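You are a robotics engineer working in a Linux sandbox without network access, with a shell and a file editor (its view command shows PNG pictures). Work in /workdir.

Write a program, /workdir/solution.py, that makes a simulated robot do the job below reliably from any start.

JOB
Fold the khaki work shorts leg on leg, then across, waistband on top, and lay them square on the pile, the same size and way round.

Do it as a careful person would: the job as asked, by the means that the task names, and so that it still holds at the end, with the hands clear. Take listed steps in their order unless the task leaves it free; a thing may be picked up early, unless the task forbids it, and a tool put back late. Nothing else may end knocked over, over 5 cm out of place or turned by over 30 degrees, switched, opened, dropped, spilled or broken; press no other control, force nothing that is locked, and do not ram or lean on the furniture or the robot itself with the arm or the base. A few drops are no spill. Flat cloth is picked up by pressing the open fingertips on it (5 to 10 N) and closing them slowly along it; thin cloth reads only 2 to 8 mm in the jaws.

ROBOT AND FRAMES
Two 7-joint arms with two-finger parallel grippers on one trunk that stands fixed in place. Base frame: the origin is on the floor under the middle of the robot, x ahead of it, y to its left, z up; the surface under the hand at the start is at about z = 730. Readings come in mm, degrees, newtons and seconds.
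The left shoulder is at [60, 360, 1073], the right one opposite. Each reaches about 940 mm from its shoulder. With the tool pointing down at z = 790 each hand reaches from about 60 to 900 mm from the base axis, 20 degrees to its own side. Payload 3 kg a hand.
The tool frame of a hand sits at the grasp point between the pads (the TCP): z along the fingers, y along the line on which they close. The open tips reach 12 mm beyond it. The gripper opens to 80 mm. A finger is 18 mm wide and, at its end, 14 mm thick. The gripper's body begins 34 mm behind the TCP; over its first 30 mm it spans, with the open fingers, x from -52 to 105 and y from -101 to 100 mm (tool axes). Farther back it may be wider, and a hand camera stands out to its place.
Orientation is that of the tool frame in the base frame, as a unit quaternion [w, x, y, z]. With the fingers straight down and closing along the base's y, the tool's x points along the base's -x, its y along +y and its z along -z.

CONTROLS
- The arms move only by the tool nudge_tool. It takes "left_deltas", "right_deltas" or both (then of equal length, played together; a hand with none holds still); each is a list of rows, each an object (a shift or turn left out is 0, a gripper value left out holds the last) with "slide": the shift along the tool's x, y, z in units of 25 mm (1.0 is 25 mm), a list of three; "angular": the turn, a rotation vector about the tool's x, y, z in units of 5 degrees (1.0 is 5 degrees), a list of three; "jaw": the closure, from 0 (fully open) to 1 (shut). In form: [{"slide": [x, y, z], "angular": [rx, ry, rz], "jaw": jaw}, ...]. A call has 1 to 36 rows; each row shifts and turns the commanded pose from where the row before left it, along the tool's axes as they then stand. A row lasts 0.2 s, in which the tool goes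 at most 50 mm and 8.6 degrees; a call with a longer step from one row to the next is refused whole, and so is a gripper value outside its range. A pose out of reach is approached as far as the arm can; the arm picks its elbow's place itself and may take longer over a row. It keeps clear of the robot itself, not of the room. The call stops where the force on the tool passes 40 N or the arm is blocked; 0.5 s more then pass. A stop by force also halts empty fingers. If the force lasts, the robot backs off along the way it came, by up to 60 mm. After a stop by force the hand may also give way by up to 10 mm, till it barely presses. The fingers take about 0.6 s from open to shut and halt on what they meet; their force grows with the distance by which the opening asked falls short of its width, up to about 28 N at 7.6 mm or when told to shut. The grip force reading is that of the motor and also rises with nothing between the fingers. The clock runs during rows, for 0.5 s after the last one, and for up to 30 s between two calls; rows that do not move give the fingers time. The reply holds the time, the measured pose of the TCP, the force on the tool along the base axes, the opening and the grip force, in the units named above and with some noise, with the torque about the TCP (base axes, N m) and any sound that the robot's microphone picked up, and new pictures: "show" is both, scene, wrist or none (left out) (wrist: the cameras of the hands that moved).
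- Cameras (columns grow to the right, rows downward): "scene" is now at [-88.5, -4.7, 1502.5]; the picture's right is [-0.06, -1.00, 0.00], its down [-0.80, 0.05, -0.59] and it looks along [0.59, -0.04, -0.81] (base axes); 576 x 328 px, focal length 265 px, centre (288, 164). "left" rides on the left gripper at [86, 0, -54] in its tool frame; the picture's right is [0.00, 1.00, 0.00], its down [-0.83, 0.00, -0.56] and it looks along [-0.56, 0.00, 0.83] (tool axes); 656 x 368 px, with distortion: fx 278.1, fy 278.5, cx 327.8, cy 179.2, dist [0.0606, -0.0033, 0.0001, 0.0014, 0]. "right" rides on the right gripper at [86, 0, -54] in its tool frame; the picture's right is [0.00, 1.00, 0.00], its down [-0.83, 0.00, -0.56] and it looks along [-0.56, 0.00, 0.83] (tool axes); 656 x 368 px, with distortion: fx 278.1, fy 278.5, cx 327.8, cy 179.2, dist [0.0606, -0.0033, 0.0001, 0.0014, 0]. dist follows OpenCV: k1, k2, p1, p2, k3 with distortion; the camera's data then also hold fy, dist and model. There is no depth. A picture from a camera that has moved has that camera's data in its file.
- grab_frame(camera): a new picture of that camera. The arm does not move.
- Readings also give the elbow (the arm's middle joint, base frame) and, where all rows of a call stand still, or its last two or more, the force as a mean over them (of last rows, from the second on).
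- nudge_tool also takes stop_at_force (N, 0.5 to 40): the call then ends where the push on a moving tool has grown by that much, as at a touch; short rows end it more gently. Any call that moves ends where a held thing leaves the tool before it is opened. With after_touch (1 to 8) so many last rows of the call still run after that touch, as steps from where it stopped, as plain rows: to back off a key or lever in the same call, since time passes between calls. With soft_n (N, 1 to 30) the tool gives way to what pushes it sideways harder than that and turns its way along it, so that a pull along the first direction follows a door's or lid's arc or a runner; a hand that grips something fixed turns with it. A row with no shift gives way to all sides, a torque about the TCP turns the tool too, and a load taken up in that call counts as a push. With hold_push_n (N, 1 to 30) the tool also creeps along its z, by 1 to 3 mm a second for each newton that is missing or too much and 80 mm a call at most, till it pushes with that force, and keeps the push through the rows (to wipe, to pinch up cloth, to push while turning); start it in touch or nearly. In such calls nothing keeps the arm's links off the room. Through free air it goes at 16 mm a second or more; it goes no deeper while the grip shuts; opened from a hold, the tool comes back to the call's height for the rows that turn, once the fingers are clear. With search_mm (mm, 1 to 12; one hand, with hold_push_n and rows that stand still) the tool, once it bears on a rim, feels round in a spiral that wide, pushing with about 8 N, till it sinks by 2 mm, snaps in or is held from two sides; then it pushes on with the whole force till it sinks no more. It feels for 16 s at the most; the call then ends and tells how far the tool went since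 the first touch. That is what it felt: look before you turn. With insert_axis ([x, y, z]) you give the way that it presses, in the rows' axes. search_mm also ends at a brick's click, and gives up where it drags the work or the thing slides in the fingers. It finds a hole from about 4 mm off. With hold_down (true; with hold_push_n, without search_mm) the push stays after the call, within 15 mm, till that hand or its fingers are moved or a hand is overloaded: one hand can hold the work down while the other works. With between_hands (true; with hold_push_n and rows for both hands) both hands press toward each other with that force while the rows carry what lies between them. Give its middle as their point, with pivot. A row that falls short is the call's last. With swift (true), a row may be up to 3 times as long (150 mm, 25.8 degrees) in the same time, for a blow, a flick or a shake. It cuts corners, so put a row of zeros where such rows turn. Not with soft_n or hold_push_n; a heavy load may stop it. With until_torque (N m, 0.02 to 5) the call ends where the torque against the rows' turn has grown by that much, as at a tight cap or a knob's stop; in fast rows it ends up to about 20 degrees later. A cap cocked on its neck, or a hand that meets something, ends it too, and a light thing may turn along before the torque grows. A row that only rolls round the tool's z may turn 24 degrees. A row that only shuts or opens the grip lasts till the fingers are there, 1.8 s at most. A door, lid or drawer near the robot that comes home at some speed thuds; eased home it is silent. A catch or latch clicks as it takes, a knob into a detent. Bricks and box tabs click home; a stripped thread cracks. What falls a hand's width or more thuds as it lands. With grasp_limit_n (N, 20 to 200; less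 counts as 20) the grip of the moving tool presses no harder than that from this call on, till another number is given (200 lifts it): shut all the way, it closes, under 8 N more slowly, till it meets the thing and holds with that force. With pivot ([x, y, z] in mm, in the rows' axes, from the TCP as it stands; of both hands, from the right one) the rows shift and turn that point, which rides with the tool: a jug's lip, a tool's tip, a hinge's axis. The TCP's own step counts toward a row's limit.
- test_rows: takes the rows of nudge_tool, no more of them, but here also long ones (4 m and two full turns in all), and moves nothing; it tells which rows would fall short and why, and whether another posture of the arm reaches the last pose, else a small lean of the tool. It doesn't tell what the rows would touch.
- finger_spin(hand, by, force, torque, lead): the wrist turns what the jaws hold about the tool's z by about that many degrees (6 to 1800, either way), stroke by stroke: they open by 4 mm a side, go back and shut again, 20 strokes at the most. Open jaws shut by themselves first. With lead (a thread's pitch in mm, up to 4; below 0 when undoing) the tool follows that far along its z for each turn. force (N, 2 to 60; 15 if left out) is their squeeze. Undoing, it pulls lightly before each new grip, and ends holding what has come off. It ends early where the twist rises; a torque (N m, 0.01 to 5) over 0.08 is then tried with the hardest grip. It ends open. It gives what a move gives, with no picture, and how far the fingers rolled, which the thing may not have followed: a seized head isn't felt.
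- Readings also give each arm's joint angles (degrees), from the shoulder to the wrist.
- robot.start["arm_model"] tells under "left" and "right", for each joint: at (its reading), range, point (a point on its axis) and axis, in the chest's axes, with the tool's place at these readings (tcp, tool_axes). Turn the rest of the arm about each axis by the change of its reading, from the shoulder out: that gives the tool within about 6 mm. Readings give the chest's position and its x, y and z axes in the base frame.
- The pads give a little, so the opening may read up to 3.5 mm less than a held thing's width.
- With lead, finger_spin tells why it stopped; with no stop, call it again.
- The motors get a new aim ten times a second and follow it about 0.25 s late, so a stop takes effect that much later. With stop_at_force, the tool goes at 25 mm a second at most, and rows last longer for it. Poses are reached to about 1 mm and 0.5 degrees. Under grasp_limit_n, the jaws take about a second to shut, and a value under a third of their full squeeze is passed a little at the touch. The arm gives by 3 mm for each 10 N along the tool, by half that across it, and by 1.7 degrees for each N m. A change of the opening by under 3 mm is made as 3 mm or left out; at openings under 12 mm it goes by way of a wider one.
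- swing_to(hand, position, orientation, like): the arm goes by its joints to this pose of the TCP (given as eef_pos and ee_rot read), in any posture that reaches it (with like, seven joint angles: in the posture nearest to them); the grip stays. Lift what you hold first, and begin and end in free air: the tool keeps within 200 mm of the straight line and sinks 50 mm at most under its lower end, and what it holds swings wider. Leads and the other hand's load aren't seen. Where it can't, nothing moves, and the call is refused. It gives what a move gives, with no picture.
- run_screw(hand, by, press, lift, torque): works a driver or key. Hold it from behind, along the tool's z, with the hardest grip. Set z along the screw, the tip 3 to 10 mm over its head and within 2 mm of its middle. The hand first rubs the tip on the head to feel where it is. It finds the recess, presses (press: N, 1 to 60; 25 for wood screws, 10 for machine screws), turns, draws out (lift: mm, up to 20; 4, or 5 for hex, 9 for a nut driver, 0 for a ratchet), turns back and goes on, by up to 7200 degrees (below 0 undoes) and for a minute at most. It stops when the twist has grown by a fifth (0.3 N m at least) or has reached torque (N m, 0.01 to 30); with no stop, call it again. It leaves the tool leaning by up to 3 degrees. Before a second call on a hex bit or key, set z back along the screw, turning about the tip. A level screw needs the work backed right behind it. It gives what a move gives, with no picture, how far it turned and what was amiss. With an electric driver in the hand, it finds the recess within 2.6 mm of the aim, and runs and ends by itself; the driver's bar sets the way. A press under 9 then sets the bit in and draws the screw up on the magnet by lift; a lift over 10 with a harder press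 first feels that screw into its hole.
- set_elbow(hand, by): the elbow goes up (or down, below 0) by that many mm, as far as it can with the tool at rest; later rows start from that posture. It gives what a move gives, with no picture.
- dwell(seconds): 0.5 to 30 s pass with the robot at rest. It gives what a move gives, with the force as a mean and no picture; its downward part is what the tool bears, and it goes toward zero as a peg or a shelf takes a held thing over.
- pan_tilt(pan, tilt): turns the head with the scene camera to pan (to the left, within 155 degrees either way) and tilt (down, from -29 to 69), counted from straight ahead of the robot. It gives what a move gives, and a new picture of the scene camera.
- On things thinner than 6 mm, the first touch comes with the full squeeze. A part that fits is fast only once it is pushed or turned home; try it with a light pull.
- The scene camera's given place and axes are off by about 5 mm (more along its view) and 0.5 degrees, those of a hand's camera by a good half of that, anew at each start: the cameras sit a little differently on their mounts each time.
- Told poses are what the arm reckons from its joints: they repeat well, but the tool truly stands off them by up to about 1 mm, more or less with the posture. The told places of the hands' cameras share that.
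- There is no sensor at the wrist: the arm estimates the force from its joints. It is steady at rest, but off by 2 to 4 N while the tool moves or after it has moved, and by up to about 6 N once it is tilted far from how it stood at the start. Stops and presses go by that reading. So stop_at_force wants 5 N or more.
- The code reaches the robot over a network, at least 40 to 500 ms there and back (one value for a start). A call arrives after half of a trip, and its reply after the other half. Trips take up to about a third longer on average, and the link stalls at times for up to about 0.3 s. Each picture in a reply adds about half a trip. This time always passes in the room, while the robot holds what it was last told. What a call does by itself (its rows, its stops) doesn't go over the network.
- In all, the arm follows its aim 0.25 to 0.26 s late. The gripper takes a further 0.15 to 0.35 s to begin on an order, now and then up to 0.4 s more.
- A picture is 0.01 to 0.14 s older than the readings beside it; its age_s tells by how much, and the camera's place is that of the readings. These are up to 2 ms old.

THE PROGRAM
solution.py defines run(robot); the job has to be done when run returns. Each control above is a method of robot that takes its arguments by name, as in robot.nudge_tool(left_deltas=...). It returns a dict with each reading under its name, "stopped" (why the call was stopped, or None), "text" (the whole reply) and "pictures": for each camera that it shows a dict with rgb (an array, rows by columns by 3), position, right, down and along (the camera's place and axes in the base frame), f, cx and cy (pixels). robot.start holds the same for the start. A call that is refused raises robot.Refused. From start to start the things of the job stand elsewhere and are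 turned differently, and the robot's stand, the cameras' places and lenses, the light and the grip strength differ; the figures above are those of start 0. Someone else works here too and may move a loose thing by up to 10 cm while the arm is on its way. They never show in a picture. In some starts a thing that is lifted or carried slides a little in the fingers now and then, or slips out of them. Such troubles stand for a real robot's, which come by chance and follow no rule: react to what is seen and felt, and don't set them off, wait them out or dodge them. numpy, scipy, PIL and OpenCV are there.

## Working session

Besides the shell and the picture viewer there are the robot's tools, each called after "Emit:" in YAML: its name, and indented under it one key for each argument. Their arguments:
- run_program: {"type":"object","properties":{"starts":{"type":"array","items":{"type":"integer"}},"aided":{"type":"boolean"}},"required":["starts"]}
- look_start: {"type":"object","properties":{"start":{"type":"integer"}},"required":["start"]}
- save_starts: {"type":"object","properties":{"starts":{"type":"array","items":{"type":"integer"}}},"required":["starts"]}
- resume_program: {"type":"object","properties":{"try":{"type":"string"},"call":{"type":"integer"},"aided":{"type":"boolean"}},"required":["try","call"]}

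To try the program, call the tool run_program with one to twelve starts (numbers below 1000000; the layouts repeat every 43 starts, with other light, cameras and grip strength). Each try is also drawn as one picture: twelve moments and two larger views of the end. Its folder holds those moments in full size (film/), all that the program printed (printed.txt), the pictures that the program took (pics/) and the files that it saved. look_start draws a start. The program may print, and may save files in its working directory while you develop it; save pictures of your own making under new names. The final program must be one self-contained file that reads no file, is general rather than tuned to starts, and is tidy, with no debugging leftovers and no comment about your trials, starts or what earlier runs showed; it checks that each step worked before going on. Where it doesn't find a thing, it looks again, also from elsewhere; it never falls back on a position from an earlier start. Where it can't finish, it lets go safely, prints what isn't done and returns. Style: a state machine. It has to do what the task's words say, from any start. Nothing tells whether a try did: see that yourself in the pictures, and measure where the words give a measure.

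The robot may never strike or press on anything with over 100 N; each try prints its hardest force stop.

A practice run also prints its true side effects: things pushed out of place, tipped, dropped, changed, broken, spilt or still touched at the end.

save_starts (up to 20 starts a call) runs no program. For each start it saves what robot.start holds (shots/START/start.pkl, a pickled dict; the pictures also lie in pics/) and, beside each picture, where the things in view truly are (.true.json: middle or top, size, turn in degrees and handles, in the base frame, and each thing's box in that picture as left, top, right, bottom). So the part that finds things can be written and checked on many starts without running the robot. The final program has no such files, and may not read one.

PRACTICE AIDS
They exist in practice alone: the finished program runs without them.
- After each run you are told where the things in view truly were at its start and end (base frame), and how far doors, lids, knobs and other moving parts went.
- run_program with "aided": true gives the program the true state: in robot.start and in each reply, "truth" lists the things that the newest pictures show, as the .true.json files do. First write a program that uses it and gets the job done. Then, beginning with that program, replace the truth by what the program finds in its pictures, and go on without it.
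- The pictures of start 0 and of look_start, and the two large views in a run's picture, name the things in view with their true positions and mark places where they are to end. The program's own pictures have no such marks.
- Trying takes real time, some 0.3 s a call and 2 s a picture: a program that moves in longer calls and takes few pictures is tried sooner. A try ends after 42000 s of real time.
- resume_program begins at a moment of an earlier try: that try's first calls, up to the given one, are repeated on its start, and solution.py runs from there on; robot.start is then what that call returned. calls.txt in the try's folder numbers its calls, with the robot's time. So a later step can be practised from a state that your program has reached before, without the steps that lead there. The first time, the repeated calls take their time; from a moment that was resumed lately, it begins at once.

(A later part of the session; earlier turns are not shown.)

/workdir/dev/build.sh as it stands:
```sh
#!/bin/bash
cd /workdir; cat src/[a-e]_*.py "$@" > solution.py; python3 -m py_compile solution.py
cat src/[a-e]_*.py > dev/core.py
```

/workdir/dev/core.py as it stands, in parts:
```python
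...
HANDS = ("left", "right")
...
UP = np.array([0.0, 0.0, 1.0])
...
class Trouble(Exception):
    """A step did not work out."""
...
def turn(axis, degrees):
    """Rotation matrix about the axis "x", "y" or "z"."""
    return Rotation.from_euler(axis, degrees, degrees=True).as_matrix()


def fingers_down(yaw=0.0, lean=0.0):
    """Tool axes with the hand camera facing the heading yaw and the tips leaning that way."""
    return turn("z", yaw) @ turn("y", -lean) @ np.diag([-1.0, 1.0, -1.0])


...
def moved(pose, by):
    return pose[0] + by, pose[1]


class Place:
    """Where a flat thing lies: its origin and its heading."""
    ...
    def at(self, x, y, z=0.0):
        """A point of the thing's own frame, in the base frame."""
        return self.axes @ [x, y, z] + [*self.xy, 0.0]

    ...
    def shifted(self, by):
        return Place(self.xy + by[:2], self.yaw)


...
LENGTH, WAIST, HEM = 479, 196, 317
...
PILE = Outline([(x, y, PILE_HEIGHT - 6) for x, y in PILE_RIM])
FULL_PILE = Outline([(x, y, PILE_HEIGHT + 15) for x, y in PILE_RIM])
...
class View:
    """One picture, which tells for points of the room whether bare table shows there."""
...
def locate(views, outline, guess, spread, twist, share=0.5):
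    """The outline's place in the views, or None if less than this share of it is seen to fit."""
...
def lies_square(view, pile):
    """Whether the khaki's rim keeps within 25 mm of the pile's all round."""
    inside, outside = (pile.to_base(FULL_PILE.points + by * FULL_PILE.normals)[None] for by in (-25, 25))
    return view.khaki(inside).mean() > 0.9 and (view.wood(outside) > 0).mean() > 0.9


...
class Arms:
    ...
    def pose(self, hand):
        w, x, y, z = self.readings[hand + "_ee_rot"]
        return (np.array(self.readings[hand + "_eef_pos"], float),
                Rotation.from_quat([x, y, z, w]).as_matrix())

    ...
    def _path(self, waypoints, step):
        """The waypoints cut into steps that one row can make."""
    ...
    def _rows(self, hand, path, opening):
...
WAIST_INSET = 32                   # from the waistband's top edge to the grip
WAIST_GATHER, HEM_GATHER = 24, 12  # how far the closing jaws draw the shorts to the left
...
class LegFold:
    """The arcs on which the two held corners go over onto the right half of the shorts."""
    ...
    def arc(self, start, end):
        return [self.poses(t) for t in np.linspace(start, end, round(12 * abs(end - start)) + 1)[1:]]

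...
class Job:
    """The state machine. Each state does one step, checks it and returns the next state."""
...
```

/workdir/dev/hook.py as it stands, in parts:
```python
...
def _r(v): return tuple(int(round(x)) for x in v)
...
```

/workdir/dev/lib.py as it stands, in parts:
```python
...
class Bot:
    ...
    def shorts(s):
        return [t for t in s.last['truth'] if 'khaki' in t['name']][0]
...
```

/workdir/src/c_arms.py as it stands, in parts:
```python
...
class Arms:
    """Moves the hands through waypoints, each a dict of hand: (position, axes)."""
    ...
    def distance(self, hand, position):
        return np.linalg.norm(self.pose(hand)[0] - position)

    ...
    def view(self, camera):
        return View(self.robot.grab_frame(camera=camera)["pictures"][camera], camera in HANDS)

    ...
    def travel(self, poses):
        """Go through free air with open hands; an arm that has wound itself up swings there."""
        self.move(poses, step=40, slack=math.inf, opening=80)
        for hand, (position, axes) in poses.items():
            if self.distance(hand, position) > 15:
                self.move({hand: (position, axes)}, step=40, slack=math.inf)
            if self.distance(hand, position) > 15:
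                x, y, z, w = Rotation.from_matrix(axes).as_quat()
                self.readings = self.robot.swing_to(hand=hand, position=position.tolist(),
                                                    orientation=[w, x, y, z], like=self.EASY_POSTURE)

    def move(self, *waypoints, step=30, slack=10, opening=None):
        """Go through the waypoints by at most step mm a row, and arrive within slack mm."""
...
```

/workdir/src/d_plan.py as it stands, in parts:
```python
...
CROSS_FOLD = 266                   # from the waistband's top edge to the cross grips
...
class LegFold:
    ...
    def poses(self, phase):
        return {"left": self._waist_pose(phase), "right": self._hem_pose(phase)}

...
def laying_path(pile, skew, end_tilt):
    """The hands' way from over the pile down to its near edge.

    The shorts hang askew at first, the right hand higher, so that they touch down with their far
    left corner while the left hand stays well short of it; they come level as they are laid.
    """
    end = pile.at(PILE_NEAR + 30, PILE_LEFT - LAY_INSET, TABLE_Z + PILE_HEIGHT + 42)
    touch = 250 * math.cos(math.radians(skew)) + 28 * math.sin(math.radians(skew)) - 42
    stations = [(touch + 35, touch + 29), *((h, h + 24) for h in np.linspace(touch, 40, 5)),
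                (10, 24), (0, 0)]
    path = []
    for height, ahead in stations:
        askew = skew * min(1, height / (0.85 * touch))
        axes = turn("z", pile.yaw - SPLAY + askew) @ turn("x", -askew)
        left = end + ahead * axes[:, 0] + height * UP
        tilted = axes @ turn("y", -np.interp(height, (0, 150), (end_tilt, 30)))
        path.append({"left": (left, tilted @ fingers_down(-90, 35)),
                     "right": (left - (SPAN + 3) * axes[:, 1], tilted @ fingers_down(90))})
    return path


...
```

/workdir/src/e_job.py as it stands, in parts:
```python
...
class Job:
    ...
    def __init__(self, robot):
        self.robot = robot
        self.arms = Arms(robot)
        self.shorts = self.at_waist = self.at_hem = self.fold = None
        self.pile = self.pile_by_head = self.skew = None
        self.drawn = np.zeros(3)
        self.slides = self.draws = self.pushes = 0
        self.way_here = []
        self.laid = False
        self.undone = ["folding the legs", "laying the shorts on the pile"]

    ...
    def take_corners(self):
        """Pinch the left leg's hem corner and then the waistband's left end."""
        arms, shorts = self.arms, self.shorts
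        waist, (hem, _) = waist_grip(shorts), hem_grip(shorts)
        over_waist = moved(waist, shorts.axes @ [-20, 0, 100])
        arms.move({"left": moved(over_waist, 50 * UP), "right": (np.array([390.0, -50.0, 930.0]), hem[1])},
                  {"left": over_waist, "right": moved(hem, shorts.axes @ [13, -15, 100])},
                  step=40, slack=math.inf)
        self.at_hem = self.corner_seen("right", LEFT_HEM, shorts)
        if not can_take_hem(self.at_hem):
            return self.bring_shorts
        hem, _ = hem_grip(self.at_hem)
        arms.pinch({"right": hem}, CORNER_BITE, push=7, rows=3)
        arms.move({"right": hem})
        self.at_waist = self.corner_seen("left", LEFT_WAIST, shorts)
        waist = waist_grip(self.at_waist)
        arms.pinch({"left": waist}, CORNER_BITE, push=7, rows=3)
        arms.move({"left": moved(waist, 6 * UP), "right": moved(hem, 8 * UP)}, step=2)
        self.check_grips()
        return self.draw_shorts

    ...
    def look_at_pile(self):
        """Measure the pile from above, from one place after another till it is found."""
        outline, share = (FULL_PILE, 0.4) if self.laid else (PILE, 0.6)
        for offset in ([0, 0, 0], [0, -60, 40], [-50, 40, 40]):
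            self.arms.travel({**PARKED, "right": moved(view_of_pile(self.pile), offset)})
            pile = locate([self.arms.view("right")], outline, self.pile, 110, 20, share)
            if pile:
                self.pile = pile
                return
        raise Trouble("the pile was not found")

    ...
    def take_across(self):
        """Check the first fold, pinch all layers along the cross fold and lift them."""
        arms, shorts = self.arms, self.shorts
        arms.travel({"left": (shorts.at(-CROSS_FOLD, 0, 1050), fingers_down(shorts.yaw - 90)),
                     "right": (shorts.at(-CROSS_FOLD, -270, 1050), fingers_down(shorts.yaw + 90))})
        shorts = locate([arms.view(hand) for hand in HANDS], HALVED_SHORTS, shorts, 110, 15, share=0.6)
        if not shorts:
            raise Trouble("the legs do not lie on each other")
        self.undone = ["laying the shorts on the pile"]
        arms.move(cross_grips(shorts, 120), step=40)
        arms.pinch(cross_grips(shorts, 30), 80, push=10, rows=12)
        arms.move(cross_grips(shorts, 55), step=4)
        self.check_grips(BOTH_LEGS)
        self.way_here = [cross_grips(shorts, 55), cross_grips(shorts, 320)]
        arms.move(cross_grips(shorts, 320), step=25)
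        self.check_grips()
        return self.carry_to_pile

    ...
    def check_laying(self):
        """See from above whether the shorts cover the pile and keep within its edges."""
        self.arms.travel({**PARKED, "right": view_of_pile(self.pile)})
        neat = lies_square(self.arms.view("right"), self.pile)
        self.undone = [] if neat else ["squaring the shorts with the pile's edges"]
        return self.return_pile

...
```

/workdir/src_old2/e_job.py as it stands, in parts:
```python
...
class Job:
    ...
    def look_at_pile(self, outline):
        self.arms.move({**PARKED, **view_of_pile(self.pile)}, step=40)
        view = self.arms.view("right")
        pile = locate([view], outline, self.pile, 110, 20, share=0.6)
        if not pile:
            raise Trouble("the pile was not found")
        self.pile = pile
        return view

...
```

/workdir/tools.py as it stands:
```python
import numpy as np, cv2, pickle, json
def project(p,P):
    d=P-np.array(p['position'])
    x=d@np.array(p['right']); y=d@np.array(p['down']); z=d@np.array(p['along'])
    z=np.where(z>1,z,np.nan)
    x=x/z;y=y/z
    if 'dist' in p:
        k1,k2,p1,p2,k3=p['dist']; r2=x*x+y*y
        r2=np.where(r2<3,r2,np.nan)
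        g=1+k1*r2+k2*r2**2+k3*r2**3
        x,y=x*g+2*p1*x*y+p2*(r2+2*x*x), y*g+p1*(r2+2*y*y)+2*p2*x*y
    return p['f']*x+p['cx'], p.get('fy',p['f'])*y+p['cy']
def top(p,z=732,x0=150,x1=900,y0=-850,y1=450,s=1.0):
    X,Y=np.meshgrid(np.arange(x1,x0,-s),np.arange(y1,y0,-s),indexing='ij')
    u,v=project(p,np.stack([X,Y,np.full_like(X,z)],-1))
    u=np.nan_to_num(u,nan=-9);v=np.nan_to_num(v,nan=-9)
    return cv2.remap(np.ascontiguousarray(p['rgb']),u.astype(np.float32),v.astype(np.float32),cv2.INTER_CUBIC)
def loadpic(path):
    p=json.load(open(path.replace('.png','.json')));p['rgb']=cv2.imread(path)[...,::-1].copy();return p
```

Emit:
run_program:
  starts: [33]
  aided: true

```text
start 33: the program ran to its end; ended at 133 s after 61 calls; force stops 0; side effects: none; picture: runs/075_start33/film.png
truly, at the start (base frame, mm): khaki work shorts middle [593.0, 178.0, 733.0], its own corners (two of the hem, then the upper outer ends) [[358.0, 497.0, 736.0], [353.0, -137.0, 736.0], [833.0, -22.0, 737.0], [836.0, 371.0, 741.0]], the middle of its top edge [835.0, 176.0, 732.0], 100% lying open; folded grey shorts middle [605.0, -466.0, 754.0], turned -67.0 degrees; folded blue shorts middle [590.0, -454.0, 738.0], turned -70.0 degrees
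truly, at the end (base frame, mm): khaki work shorts middle [575.0, -469.0, 771.0], its own corners (two of the hem, then the upper outer ends) [[672.0, -605.0, 747.0], [713.0, -591.0, 766.0], [739.0, -448.0, 767.0], [741.0, -446.0, 780.0]], the middle of its top edge [658.0, -276.0, 777.0], 32% lying open; folded grey shorts middle [605.0, -466.0, 754.0], turned -67.0 degrees; folded blue shorts middle [590.0, -454.0, 738.0], turned -70.0 degrees
 (94, 377, 1397) (86, -369, 1398)
87.6 qL (28, 5, -2, 115, 0, 60, -60) qR (20, 4, 1, 116, 0, 60, -73) L (572, 108, 1050) R (592, -161, 1051) elb (159, 310, 1380) (160, -323, 1382)
   HALVED_SHORTS (824, 125) 3.5 sh 0.87 TRUE yaw 3.0 at (822, 125) wl-wr (11, 1, 13) hl-hr (30, -11, 12) neck (2, -7, 740) top 758
89.8 qL (25, 23, 4, 126, 27, 27, -84) qR (24, 21, 0, 127, -1, 32, -66) L (560, 73, 852) R (564, -132, 850) elb (237, 271, 1332) (234, -282, 1338)
90.8 qL (23, 31, 6, 124, 29, 20, -88) qR (23, 29, 1, 126, -1, 26, -66) L (561, 74, 794) R (564, -133, 794) elb (269, 260, 1303) (265, -271, 1311)
91.7 qL (22, 36, 8, 122, 30, 17, -90) qR (23, 33, 1, 124, -1, 23, -66) L (560, 74, 760) R (565, -133, 761) elb (288, 256, 1283) (283, -263, 1291)
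   shut 7.4 9.9 f 21.9 22.6
105.0 qL (21, 33, 8, 123, 29, 19, -88) qR (23, 30, 1, 125, -2, 24, -65) L (560, 74, 778) R (563, -134, 780) elb (279, 262, 1294) (272, -269, 1304)
107.8 qL (22, 3, 4, 120, 17, 51, -72) qR (21, 2, 4, 119, 0, 59, -67) L (561, 74, 1050) R (565, -133, 1049) elb (149, 317, 1384) (147, -322, 1386)
take_across 107.8 w 6.9 9.8 f 21.1 22.8
112.6 qL (75, 49, -39, 81, -9, 5, 9) qR (-3, 14, -3, 107, 21, 29, -152) L (645, -264, 1048) R (765, -425, 1100) elb (184, 103, 1231) (214, -373, 1360)
   wall 898.0 pile [ 597.8 -472. ] 23.1 skew 15 drawn (0, 0)
118.0 qL (73, 69, -16, 64, -8, 12, 4) qR (-25, 24, 1, 134, 56, 15, -188) L (456, -400, 803) R (529, -596, 804) elb (178, 58, 1111) (245, -444, 1329)
121.7 qL (76, 53, -17, 85, -10, 8, 4) qR (-21, 11, -7, 140, 39, 23, -173) L (429, -367, 870) R (511, -603, 881) elb (155, 75, 1202) (186, -419, 1369)
123.3 qL (76, 53, -17, 85, -10, 8, 4) qR (-17, 8, -8, 128, 25, 34, -155) L (430, -367, 870) R (591, -589, 974) elb (155, 75, 1202) (174, -407, 1375)
124.9 qL (68, 36, -12, 98, -11, 10, -5) qR (-17, 8, -8, 128, 25, 34, -155) L (478, -301, 974) R (591, -589, 974) elb (170, 136, 1283) (174, -407, 1375)
129.1 qL (42, -12, -44, 127, -10, 62, 3) qR (-7, -12, 6, 129, -26, 55, -100) L (558, 400, 1082) R (576, -422, 1115) elb (92, 409, 1394) (78, -353, 1399)
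   q (-7, -12, 6, 129, -26, 55, -100)
RESULT 129.1 a -143..133 n -157..154 size 311x276 top 794 C [(-138, 141, 777), (-143, -149, 767), (51, -157, 766), (123, 154, 777)] hl,hr,wr,wl [(7, -154, 747), (51, -157, 766), (130, -36, 767), (133, -35, 780)] neck (123, 154, 777)
133.4 qL (42, -12, -44, 127, -9, 62, 2) qR (-12, -8, 7, 127, 1, 62, -5) L (559, 400, 1080) R (560, -400, 1080) elb (93, 408, 1394) (97, -357, 1397)
Done.
```

```bash
cd /workdir; head -40 runs/075_start33/printed.txt | cut -c1-220; cat > solution.py <<'E'
def run(robot):
    print(robot.start['text'])
E
```

```text
3.0 qL (-4, -8, 0, 127, 0, 62, -4) qR (5, -8, -9, 127, -2, 62, -3) L (560, 400, 1080) R (560, -400, 1080) elb (96, 363, 1398) (96, -370, 1397)
   ! 11.7 ['right hand out of reach, approached as far as the arm can: row 25 (row 25: the arm is stretched; short by 38.0 mm and 0.0 degrees)']
11.7 qL (-2, 42, 1, 94, 0, 28, -2) qR (65, 81, 16, 24, -29, 58, 38) L (797, 374, 852) R (392, 438, 855) elb (334, 368, 1251) (176, -56, 1044)
take_corners 11.7 w 80.0 80.0 f 0.0 0.1
16.2 qL (24, 43, 0, 83, -5, 45, 26) qR (26, 8, 14, 137, -3, 35, 44) L (753, 60, 903) R (442, -35, 900) elb (310, 247, 1250) (163, -287, 1374)
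18.7 qL (25, 59, -1, 78, -5, 34, 27) qR (31, 30, 7, 134, -13, 16, 51) L (752, 57, 753) R (441, -36, 752) elb (345, 230, 1167) (251, -233, 1305)
22.6 qL (25, 60, -1, 77, -5, 34, 27) qR (32, 31, 7, 134, -13, 15, 51) L (754, 57, 746) R (442, -36, 745) elb (346, 229, 1160) (255, -229, 1300)
26.6 qL (32, 71, -1, 55, -5, 45, 33) qR (23, 27, 5, 144, -15, 9, 43) L (755, -42, 746) R (443, -134, 745) elb (339, 191, 1096) (257, -270, 1317)
27.8 qL (32, 61, -1, 62, -5, 48, 33) qR (16, 13, 12, 148, -8, 19, 37) L (754, -43, 822) R (442, -137, 821) elb (331, 195, 1152) (199, -301, 1363)
31.9 qL (6, -8, -10, 126, -2, 62, -3) qR (-2, -8, -2, 127, 0, 62, -4) L (561, 398, 1082) R (561, -399, 1080) elb (96, 371, 1397) (97, -364, 1397)
39.4 qL (11, 44, -4, 91, 3, 30, 4) qR (54, 60, 21, 63, -35, 46, 46) L (801, 274, 852) R (398, 384, 854) elb (335, 315, 1243) (222, -91, 1162)
41.5 qL (11, 44, -4, 91, 3, 30, 4) qR (58, 69, 18, 57, -36, 44, 49) L (801, 274, 852) R (372, 398, 786) elb (335, 315, 1243) (208, -72, 1113)
42.5 qL (11, 44, -4, 91, 3, 30, 4) qR (59, 74, 17, 53, -36, 44, 50) L (801, 274, 852) R (373, 397, 749) elb (335, 315, 1243) (205, -68, 1084)
50.6 qL (11, 44, -4, 91, 3, 30, 4) qR (59, 74, 17, 52, -35, 44, 49) L (801, 274, 852) R (372, 397, 746) elb (335, 315, 1243) (205, -67, 1082)
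52.5 qL (9, 50, -4, 92, 3, 23, 2) qR (59, 74, 17, 52, -35, 44, 49) L (792, 285, 787) R (372, 397, 746) elb (351, 317, 1214) (205, -67, 1082)
53.4 qL (9, 54, -3, 90, 3, 21, 2) qR (59, 74, 17, 52, -35, 44, 49) L (792, 284, 751) R (372, 397, 746) elb (362, 316, 1190) (205, -67, 1082)
62.1 qL (9, 54, -3, 90, 4, 21, 2) qR (59, 73, 17, 54, -35, 43, 49) L (791, 284, 753) R (373, 397, 756) elb (361, 317, 1192) (206, -69, 1091)
take_corners 62.1 w 3.4 2.9 f 20.2 23.8
   drag [-15.  15.]
63.3 qL (8, 51, -3, 94, 3, 19, 1) qR (62, 73, 14, 53, -38, 41, 54) L (778, 299, 758) R (358, 413, 758) elb (356, 323, 1206) (193, -62, 1087)
68.1 qL (34, 50, -11, 82, -2, 31, 30) qR (33, -5, 20, 158, 33, 17, 41) L (772, 40, 851) R (333, -34, 902) elb (314, 210, 1214) (86, -310, 1395)
   RIGHT_HEM (817, 131) 4.4 sh 1.00 err (-1, -7) moved (48, -23)
71.1 qL (32, 74, -5, 54, 4, 29, 34) qR (24, 17, 7, 154, 91, 15, -24) L (803, -47, 765) R (370, -203, 762) elb (341, 195, 1084) (215, -282, 1350)
75.1 qL (32, 67, -5, 59, 4, 31, 34) qR (23, 4, 5, 162, 73, 19, -7) L (806, -43, 814) R (361, -219, 810) elb (338, 197, 1122) (156, -312, 1382)
77.4 qL (36, 28, -7, 108, 3, 21, 34) qR (17, -8, 1, 153, 36, 35, 26) L (684, 14, 946) R (451, -199, 930) elb (245, 240, 1314) (94, -347, 1398)
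82.8 qL (13, -9, -17, 127, -3, 61, -2) qR (10, -10, -9, 127, -30, 57, -96) L (560, 400, 1080) R (582, -412, 1113) elb (94, 377, 1397) (86, -369, 1398)
87.6 qL (28, 5, -2, 115, 0, 60, -60) qR (20, 4, 1, 116, 0, 60, -73) L (572, 108, 1050) R (592, -161, 1051) elb (159, 310, 1380) (160, -323, 1382)
   HALVED_SHORTS (824, 125) 3.5 sh 0.87 TRUE yaw 3.0 at (822, 125) wl-wr (11, 1, 13) hl-hr (30, -11, 12) neck (2, -7, 740) top 758
89.8 qL (25, 23, 4, 126, 27, 27, -84) qR (24, 21, 0, 127, -1, 32, -66) L (560, 73, 852) R (564, -132, 850) elb (237, 271, 1332) (234, -282, 1338)
90.8 qL (23, 31, 6, 124, 29, 20, -88) qR (23, 29, 1, 126, -1, 26, -66) L (561, 74, 794) R (564, -133, 794) elb (269, 260, 1303) (265, -271, 1311)
91.7 qL (22, 36, 8, 122, 30, 17, -90) qR (23, 33, 1, 124, -1, 23, -66) L (560, 74, 760) R (565, -133, 761) elb (288, 256, 1283) (283, -263, 1291)
   shut 7.4 9.9 f 21.9 22.6
105.0 qL (21, 33, 8, 123, 29, 19, -88) qR (23, 30, 1, 125, -2, 24, -65) L (560, 74, 778) R (563, -134, 780) elb (279, 262, 1294) (272, -269, 1304)
107.8 qL (22, 3, 4, 120, 17, 51, -72) qR (21, 2, 4, 119, 0, 59, -67) L (561, 74, 1050) R (565, -133, 1049) elb (149, 317, 1384) (147, -322, 1386)
take_across 107.8 w 6.9 9.8 f 21.1 22.8
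112.6 qL (75, 49, -39, 81, -9, 5, 9) qR (-3, 14, -3, 107, 21, 29, -152) L (645, -264, 1048) R (765, -425, 1100) elb (184, 103, 1231) (214, -373, 1360)
   wall 898.0 pile [ 597.8 -472. ] 23.1 skew 15 drawn (0, 0)
118.0 qL (73, 69, -16, 64, -8, 12, 4) qR (-25, 24, 1, 134, 56, 15, -188) L (456, -400, 803) R (529, -596, 804) elb (178, 58, 1111) (245, -444, 1329)
121.7 qL (76, 53, -17, 85, -10, 8, 4) qR (-21, 11, -7, 140, 39, 23, -173) L (429, -367, 870) R (511, -603, 881) elb (155, 75, 1202) (186, -419, 1369)
123.3 qL (76, 53, -17, 85, -10, 8, 4) qR (-17, 8, -8, 128, 25, 34, -155) L (430, -367, 870) R (591, -589, 974) elb (155, 75, 1202) (174, -407, 1375)
```

Emit:
resume_program:
  try: "074_start33"
  call: 31

```text
start 33: the program ran to its end; ended at 65 s after 0 calls; force stops 0; side effects: work shorts is still touched; picture: runs/076_start33/film.png
truly, at the start (base frame, mm): khaki work shorts middle [593.0, 178.0, 733.0], its own corners (two of the hem, then the upper outer ends) [[358.0, 497.0, 736.0], [353.0, -137.0, 736.0], [833.0, -22.0, 737.0], [836.0, 371.0, 741.0]], the middle of its top edge [835.0, 176.0, 732.0], 100% lying open; folded grey shorts middle [605.0, -466.0, 754.0], turned -67.0 degrees; folded blue shorts middle [590.0, -454.0, 738.0], turned -70.0 degrees
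truly, at the end (base frame, mm): khaki work shorts middle [582.0, 95.0, 756.0], its own corners (two of the hem, then the upper outer ends) [[352.0, 274.0, 885.0], [363.0, -213.0, 735.0], [828.0, -72.0, 735.0], [811.0, 216.0, 845.0]], the middle of its top edge [823.0, 119.0, 732.0], 77% lying open
clock: 65.2
left_eef_pos: [778.1, 213.0, 847.3]
left_ee_rot: [0.144, -0.008, 0.989, -0.001]
left_force: [-3.5, 1.1, -2.9]
left_wrist_torque: [-0.09, -0.18, -0.14]
left_width: 3.2
left_finger_force: 20.7
left_joint angles: [27.0, 43.7, -16.6, 95.7, 15.5, 26.6, 4.4]
left_elbow: [315.9, 255.9, 1247.1]
right_eef_pos: [349.6, 271.4, 894.9]
right_ee_rot: [0.135, -0.184, 0.971, 0.066]
right_force: [0.2, -1.2, -0.7]
right_wrist_torque: [-0.07, -0.13, 0.16]
right_width: 3.0
right_finger_force: 23.2
right_joint angles: [-70.8, -44.1, 133.0, 103.7, 37.7, 33.7, 23.9]
right_elbow: [31.0, -93.9, 1260.8]
right hand out of reach, approached as far as the arm can: row 9 (row 9: the arm would meet the other arm; short by 8.0 mm and 1.0 degrees)
left joints allow a turn about the tool's z of: [130.0, -10.0]
right joints allow a turn about the tool's z of: [80.0, -250.0]
chest position: [-0.1, -0.0, 1073.1]
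chest axes: [[1.0, -0.0001, 0.0], [0.0001, 1.0, 0.0], [0.0, 0.0, 1.0]]
head pan, tilt: [-18.1, 52.0]
```

```bash
cd /workdir; sed -n 26,34p runs/075_start33/calls.txt | tr '\n' ';'; cat > dev/clear1.py <<'E'
def fold_from_hands(arms):
    (l,L),(r,R)=arms.pose('left'),arms.pose('right')
    yaw=math.degrees(math.atan2(L[1,1],L[0,1]))-90
    lean=math.degrees(math.acos(-R[2,2]))
    A=turn('z',yaw)
    W=Place(l-A@[-WAIST_INSET,WAIST-WAIST_GATHER,0],yaw); H=Place(r-A@[-LENGTH+8,HEM-9-HEM_GATHER,0],yaw)
    return LegFold(W,H,lean)
def test(arms,wps):
    path=arms._path(wps,30)
    r=arms.robot.test_rows(**{h+'_deltas':arms._rows(h,path,None) for h in HANDS})
    return len(path),r
def dev_run(self):
    arms=self.arms; arms.wall=898; r=arms.readings
    print('qL',_r(r['left_joint angles']),'qR',_r(r['right_joint angles']))
    f=fold_from_hands(arms); print(f.yaw,f.hem_lean)
    first=True
    for up,back in ((0,0),(20,0),(40,0),(60,0),(-20,0),(-40,0),(-60,0)):
        wps=[{'left':p['left'],'right':moved(p['right'],[0,0,up*math.sin(math.pi*t)])} for t,p in zip(np.linspace(0,2/3,9)[1:],f.arc(0,2/3))]
        n,t=test(arms,wps)
        if first: print({k:v for k,v in t.items() if k!='text'}); first=False
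        print(up,n,t['text'][:300].replace('\n',' | '))
Job.run=dev_run
E
dev/build.sh dev/hook.py dev/clear1.py
```

```text
26 56.0 s nudge_tool;27 59.4 s nudge_tool;28 60.3 s nudge_tool;29 62.1 s nudge_tool;30 63.3 s nudge_tool;31 68.1 s nudge_tool;32 68.2 s grab_frame;33 71.1 s nudge_tool;34 72.8 s nudge_tool;
```

Emit:
resume_program:
  try: "074_start33"
  call: 30

```text
start 33: the program ran to its end; ended at 63 s after 7 calls; force stops 0; side effects: work shorts is still touched; picture: runs/077_start33/film.png
truly, at the start (base frame, mm): khaki work shorts middle [593.0, 178.0, 733.0], its own corners (two of the hem, then the upper outer ends) [[358.0, 497.0, 736.0], [353.0, -137.0, 736.0], [833.0, -22.0, 737.0], [836.0, 371.0, 741.0]], the middle of its top edge [835.0, 176.0, 732.0], 100% lying open; folded grey shorts middle [605.0, -466.0, 754.0], turned -67.0 degrees; folded blue shorts middle [590.0, -454.0, 738.0], turned -70.0 degrees
truly, at the end (base frame, mm): khaki work shorts middle [583.0, 118.0, 733.0], its own corners (two of the hem, then the upper outer ends) [[363.0, 416.0, 748.0], [363.0, -214.0, 735.0], [828.0, -71.0, 736.0], [811.0, 303.0, 754.0]], the middle of its top edge [822.0, 123.0, 732.0], 100% lying open
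row 14 (row 14: the arm would meet the other arm; short by 8.0 mm and 0.0 degrees; another posture of the arm reaches the last pose) | right hand would fall short: row 10, 11, 12, 13 (row 10: the arm would meet the other arm; short by 24.0 mm and 3.0 degrees; another postur
   ! None ['left hand would fall short: row 17 (row 17: the arm would meet the other arm; short by 8.0 mm and 0.0 degrees; another posture of the arm reaches the last pose)', 'right hand would fall short: row 9, 10, 11, 12, 13, 14, 15, 16 (row 9: the arm would meet the other arm; short by 22.0 mm and 3.0 degrees; another posture of the arm reaches the last pose)']
20 22 left hand would fall short: row 17 (row 17: the arm would meet the other arm; short by 8.0 mm and 0.0 degrees; another posture of the arm reaches the last pose) | right hand would fall short: row 9, 10, 11, 12, 13, 14, 15, 16 (row 9: the arm would meet the other arm; short by 22.0 mm and 3.0 degrees; 
   ! None ['left hand would fall short: row 16 (row 16: the arm would meet the other arm; short by 8.0 mm and 0.0 degrees; another posture of the arm reaches the last pose)', 'right hand would fall short: row 8, 9, 10, 11, 12, 13, 14, 15, 16 (row 8: the arm would meet the other arm; short by 21.0 mm and 3.0 degrees; another posture of the arm reaches the last pose)']
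40 22 left hand would fall short: row 16 (row 16: the arm would meet the other arm; short by 8.0 mm and 0.0 degrees; another posture of the arm reaches the last pose) | right hand would fall short: row 8, 9, 10, 11, 12, 13, 14, 15, 16 (row 8: the arm would meet the other arm; short by 21.0 mm and 3.0 degree
   ! None ['left hand would fall short: row 15 (row 15: the arm would meet the other arm; short by 8.0 mm and 0.0 degrees; another posture of the arm reaches the last pose)', 'right hand would fall short: row 8, 9, 10, 11, 12, 13, 14, 15 (row 8: the arm would meet the other arm; short by 17.0 mm and 2.0 degrees; another posture of the arm reaches the last pose)']
60 23 left hand would fall short: row 15 (row 15: the arm would meet the other arm; short by 8.0 mm and 0.0 degrees; another posture of the arm reaches the last pose) | right hand would fall short: row 8, 9, 10, 11, 12, 13, 14, 15 (row 8: the arm would meet the other arm; short by 17.0 mm and 2.0 degrees; a
   ! None ['every row is in reach']
-20 21 every row is in reach
   ! None ['every row is in reach']
-40 20 every row is in reach
   ! None ['every row is in reach']
-60 20 every row is in reach
```

Emit:
resume_program:
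  try: "075_start33"
  call: 30

```text
start 33: the program ran to its end; ended at 64 s after 7 calls; force stops 0; side effects: work shorts is still touched; picture: runs/078_start33/film.png
truly, at the start (base frame, mm): khaki work shorts middle [593.0, 178.0, 733.0], its own corners (two of the hem, then the upper outer ends) [[358.0, 497.0, 736.0], [353.0, -137.0, 736.0], [833.0, -22.0, 737.0], [836.0, 371.0, 741.0]], the middle of its top edge [835.0, 176.0, 732.0], 100% lying open; folded grey shorts middle [605.0, -466.0, 754.0], turned -67.0 degrees; folded blue shorts middle [590.0, -454.0, 738.0], turned -70.0 degrees
truly, at the end (base frame, mm): khaki work shorts middle [585.0, 117.0, 733.0], its own corners (two of the hem, then the upper outer ends) [[364.0, 418.0, 744.0], [365.0, -215.0, 735.0], [831.0, -71.0, 736.0], [810.0, 304.0, 752.0]], the middle of its top edge [824.0, 122.0, 732.0], 100% lying open
qL (8, 51, -3, 94, 3, 19, 1) qR (62, 73, 14, 53, -38, 41, 54)
1.448044013153505 21.165163587804145
   ! None ['every row is in reach']
{'stopped': None, 'every row is in reach': '', 'pictures': {}}
0 21 every row is in reach
   ! None ['every row is in reach']
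20 22 every row is in reach
   ! None ['every row is in reach']
40 22 every row is in reach
   ! None ['every row is in reach']
60 23 every row is in reach
   ! None ['every row is in reach']
-20 21 every row is in reach
   ! None ['every row is in reach']
-40 20 every row is in reach
   ! None ['every row is in reach']
-60 20 every row is in reach
```

```bash
cd /workdir; cp dev/solution_v073.py solution.py; cat > dev/p34.py <<'E'
import sys; sys.path[:0]=['/workdir','/workdir/dev']
from tools import *
from core import *
d='runs/074_start34/pics/'
g=Place((599,-671),-4)
for f,o,guess in (('036',PILE,g),('045',PILE,Place((510,-520),-4)),('048',PILE,Place((510,-520),-4)),('075',FULL_PILE,Place((510,-520),-4)),('083',FULL_PILE,Place((570,-679),-8))):
    p=loadpic(d+f+'_right.png'); P=locate([View(p,True)],o,guess,110,20,0.4)
    print(f,np.round(p['position']),P and (P.xy.round(1),round(P.yaw,1)))
ims=[cv2.imread(d+f+'_right.png') for f in ('036','048','075','083')]
cv2.imwrite('m0.png',np.vstack([np.hstack(ims[:2]),np.hstack(ims[2:])]))
E
python3 dev/p34.py
```

```text
036 [ 588. -673. 1201.] (array([ 594.8, -670.8]), -4.0)
045 [ 517. -543. 1201.] (array([ 528.5, -549.3]), -5.7)
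048 [ 529. -549. 1201.] (array([ 528.8, -549.2]), -5.8)
075 [ 528. -550. 1201.] (array([ 512.7, -551.4]), -3.9)
083 [ 580. -676. 1202.] (array([ 549.3, -679.5]), -9.7)
```

View /workdir/m0.png

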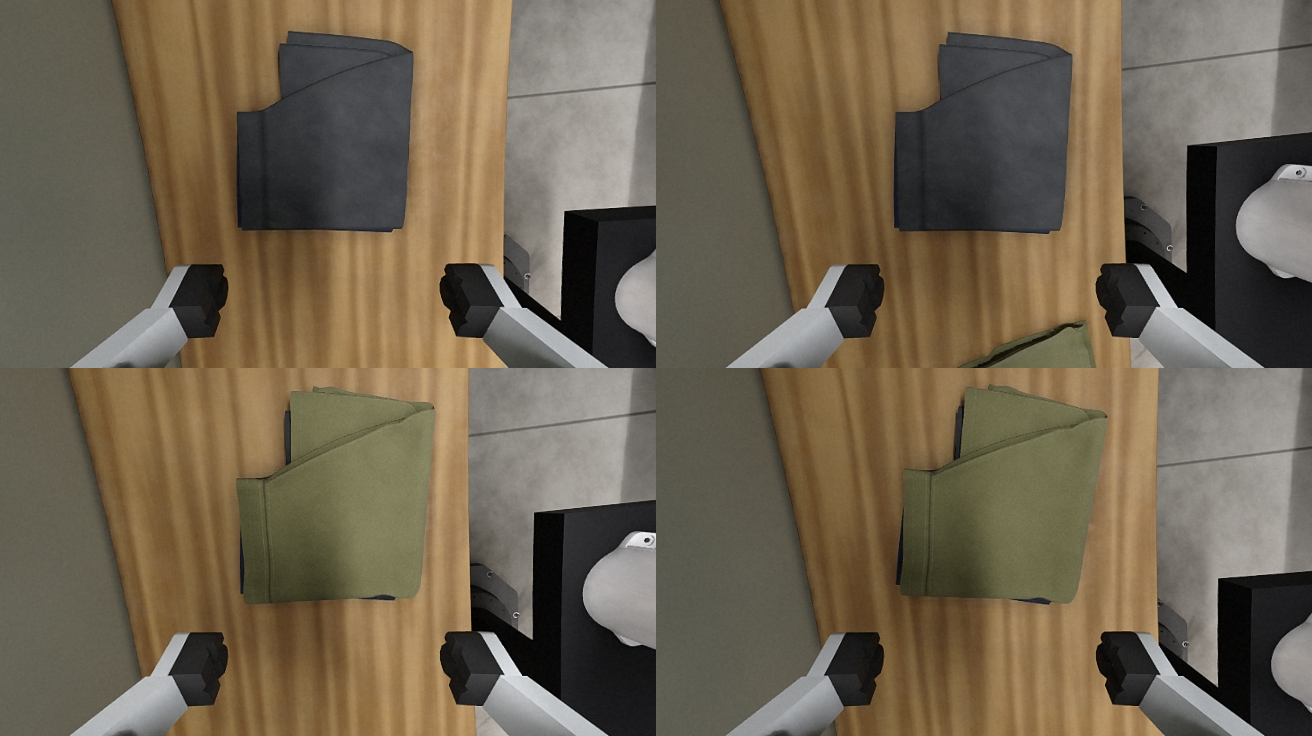

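```bash
cd /workdir; python3 dev/ontop.py 074_start32 074_start34 074_start35 074_start36 074_start37; cat dev/chk.py | head -12
```

```text
074_start32: near -143 far 141 right -156 left 149 size 305x284
074_start34: near -150 far 138 right -157 left 160 size 317x288
074_start34 pushed back: near -136 far 154 right -155 left 159 size 314x290
074_start35: near -151 far 134 right -156 left 161 size 317x285
074_start36: near -147 far 140 right -162 left 159 size 321x287
074_start36 pushed back: near -148 far 139 right -160 left 161 size 321x287
074_start37: near -146 far 136 right -157 left 161 size 318x282
import sys,glob,re; sys.path[:0]=['/workdir','/workdir/dev']
from tools import loadpic
from core import *
def pile_pic(d):
    fs=sorted(glob.glob(f'runs/{d}/pics/*.png')); i=[k for k,f in enumerate(fs) if 'scene' in f][-1]
    p=loadpic([f for f in fs[i:] if 'right' in f][0]); r=p['right']
    return p,Place(p['position'],(math.degrees(math.atan2(r[1],r[0]))+360)%360-180)
if __name__=='__main__':
  for d in sys.argv[1:]:
    try: p,P=pile_pic(d)
    except IndexError: continue
    v=View(p,True); o=[]
```

View /workdir/m0.png

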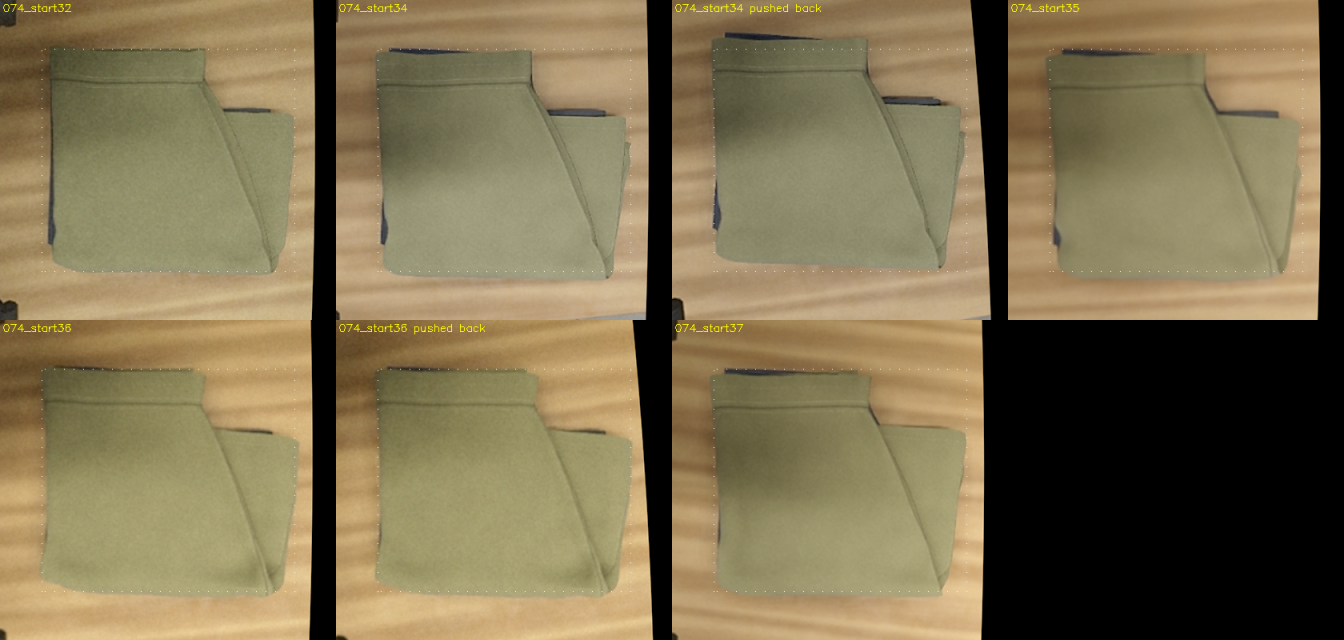

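```bash
cd /workdir; cp -r src src_old3; python3 - <<'E'
def sub(p,a,b):
    s=open(p).read(); assert s.count(a)==1,(p,a,s.count(a)); open(p,'w').write(s.replace(a,b))
sub('src/c_arms.py','''        for hand, (position, axes) in poses.items():
            if self.distance(hand, position) > 15:
                self.move({hand: (position, axes)}, step=40, slack=math.inf)
            if self.distance(hand, position) > 15:
                x, y, z, w = Rotation.from_matrix(axes).as_quat()
                self.readings = self.robot.swing_to(hand=hand, position=position.tolist(),
                                                    orientation=[w, x, y, z], like=self.EASY_POSTURE)
''','''        for hand, pose in poses.items():
            if self.distance(hand, pose[0]) > 15:
                self.move({hand: pose}, step=40, slack=math.inf)
            if self.distance(hand, pose[0]) > 15:
                self.swing(hand, pose)

    def swing(self, hand, pose):
        """Go through free air by the joints if possible, so that the shoulder arrives untwisted."""
        x, y, z, w = Rotation.from_matrix(pose[1]).as_quat()
        try:
            self.readings = self.robot.swing_to(hand=hand, position=pose[0].tolist(),
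                                                orientation=[w, x, y, z], like=self.EASY_POSTURE)
        except self.robot.Refused:
            self.move({hand: pose}, step=40, slack=math.inf)
        if self.readings["stopped"]:
            raise Trouble(self.readings["stopped"])
''')
sub('src/e_job.py','''        over_waist = moved(waist, shorts.axes @ [-20, 0, 100])
        arms.move({"left": moved(over_waist, 50 * UP), "right": (np.array([390.0, -50.0, 930.0]), hem[1])},
                  {"left": over_waist, "right": moved(hem, shorts.axes @ [13, -15, 100])},
                  step=40, slack=math.inf)
''','''        arms.swing("right", (np.array([430.0, 100.0, 930.0]), hem[1]))
        arms.move({"left": moved(waist, shorts.axes @ [-20, 0, 100]),
                   "right": moved(hem, shorts.axes @ [13, -15, 100])}, step=40, slack=math.inf)
''')
sub('src/e_job.py','''        arms.travel({"left": (shorts.at(-CROSS_FOLD, 0, 1050), fingers_down(shorts.yaw - 90)),
                     "right": (shorts.at(-CROSS_FOLD, -270, 1050), fingers_down(shorts.yaw + 90))})
''','''        arms.swing("right", (shorts.at(-CROSS_FOLD, -270, 1050), fingers_down(shorts.yaw + 90)))
        arms.swing("left", (shorts.at(-CROSS_FOLD, 0, 1050), fingers_down(shorts.yaw - 90)))
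''')
sub('src/e_job.py','''        self.drawn = np.zeros(3)
''','''        self.drawn, self.overhang = np.zeros(3), np.zeros(2)
''')
sub('src/e_job.py','''                self.pile = pile
                return
''','''                self.pile = pile.shifted(-self.overhang)
                return
''')
sub('src/e_job.py','''        neat = lies_square(self.arms.view("right"), self.pile)
        self.undone = [] if neat else ["squaring the shorts with the pile's edges"]
''','''        view = self.arms.view("right")
        self.undone = [] if lies_square(view, self.pile) else ["squaring the shorts with the pile's edges"]
        top = locate([view], FULL_PILE, self.pile, 110, 20, share=0.4)
        if top:
            self.overhang = (top.xy - self.pile.xy).clip(-25, 25)  # later looks go by the khaki's rim
''')
sub('src/d_plan.py','PILE_NEAR + 30,','PILE_NEAR + 34,')
E
cat > dev/post.py <<'E'
_fo=Job.fold_over
def fold_over(self):
    r=self.arms.readings; print('   fold q',_r(r['left_joint angles']),_r(r['right_joint angles'])); return _fo(self)
Job.fold_over=fold_over
_sw=Arms.swing
def swing(self,hand,pose):
    r=self.readings; t=r['clock']; q=_r(r[hand+'_joint angles']); _sw(self,hand,pose); r=self.readings
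    print('   swing',hand,q,'->',_r(r[hand+'_joint angles']),f"{r['clock']-t:.1f}s off {self.distance(hand,pose[0]):.0f} w {r[hand+'_width']}")
Arms.swing=swing
_fin=Job.finish
def finish(self):
    print('   drawn',_r(self.drawn),'overhang',_r(self.overhang)); return _fin(self)
Job.finish=finish
E
dev/build.sh dev/hook.py dev/post.py
```

```text
(no output)
```

Emit:
resume_program:
  try: "074_start33"
  call: 39
  aided: true

```text
start 33: the program ran to its end; ended at 208 s after 64 calls; force stops 0; side effects: none; picture: runs/079_start33/film.png
truly, at the start (base frame, mm): khaki work shorts middle [593.0, 178.0, 733.0], its own corners (two of the hem, then the upper outer ends) [[358.0, 497.0, 736.0], [353.0, -137.0, 736.0], [833.0, -22.0, 737.0], [836.0, 371.0, 741.0]], the middle of its top edge [835.0, 176.0, 732.0], 100% lying open; folded grey shorts middle [605.0, -466.0, 754.0], turned -67.0 degrees; folded blue shorts middle [590.0, -454.0, 738.0], turned -70.0 degrees
truly, at the end (base frame, mm): khaki work shorts middle [544.0, 307.0, 759.0], its own corners (two of the hem, then the upper outer ends) [[573.0, 282.0, 731.0], [512.0, 329.0, 732.0], [560.0, 307.0, 731.0], [594.0, 328.0, 731.0]], the middle of its top edge [423.0, 375.0, 731.0], 20% lying open; folded grey shorts middle [605.0, -466.0, 754.0], turned -67.0 degrees; folded blue shorts middle [590.0, -454.0, 738.0], turned -70.0 degrees
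   SWING 89.5 right (63, 13, -12, 133, -6, 14, 16)
   swing right (-106, 30, 109, 125, -30, 69, 19) -> (63, 13, -12, 133, -6, 14, 16) 7.1s off 1 w 80.0
   LEFT_HEM (813, 96) -2.2 sh 0.60 err (-14, 17) moved (-4, 1)
take_corners 92.1 w 80.0 80.0 f 0.0 0.0
   SWING 111.7 right (56, 14, -5, 127, -2, 27, 13)
   swing right (35, -10, -38, 126, -7, 62, 0) -> (56, 14, -5, 127, -2, 27, 13) 4.2s off 0 w 80.0
   LEFT_HEM (816, 61) -2.4 sh 0.68 err (-13, 19) moved (-5, 4)
take_corners 137.6 w 3.4 2.6 f 23.1 23.5
   drag [-15.  30.]
   fold q (28, 53, -23, 98, 40, 22, -19) (76, 72, -7, 55, -9, 36, 43)
   RIGHT_HEM (803, 146) 7.6 sh 0.98 err (-1, -6) moved (60, -37)
   SWING 162.1 right (-3, 4, 24, 117, -2, 59, -74)
   swing right (53, -15, -48, 126, -40, 63, -89) -> (-3, 4, 24, 117, -2, 59, -74) 4.3s off 1 w 79.5
   SWING 164.2 left (14, 4, 13, 117, -1, 59, -57)
   swing left (22, -9, -25, 126, -4, 62, -1) -> (14, 4, 13, 117, -1, 59, -57) 2.1s off 1 w 80.0
   HALVED_SHORTS (813, 131) 4.9 sh 0.96 TRUE yaw 5.3 at (808, 133) wl-wr (12, -2, 12) hl-hr (7, 2, 9) neck (3, -10, 739) top 768
   shut 7.2 9.8 f 25.6 22.8
take_across 181.8 w 7.0 9.3 f 25.3 23.5
   wall 896.0 pile [ 604.5 -466.4] 21.7 skew 15 drawn (0, 0)
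   FULL_PILE (602, -470) 22.6 sh 0.95 err (-3, -4) -0.4
   q (-39, -12, 37, 127, -19, 54, -103)
RESULT 204.1 a 110..369 n 587..874 size 287x259 top 829 C [(193, 874, 770), (110, 649, 739), (293, 587, 739), (369, 769, 731)] hl,hr,wr,wl [(263, 701, 731), (225, 768, 732), (261, 729, 731), (300, 735, 731)] neck (161, 845, 731)
   drawn (0, 0, 0) overhang (-3, -3)
Done.
```

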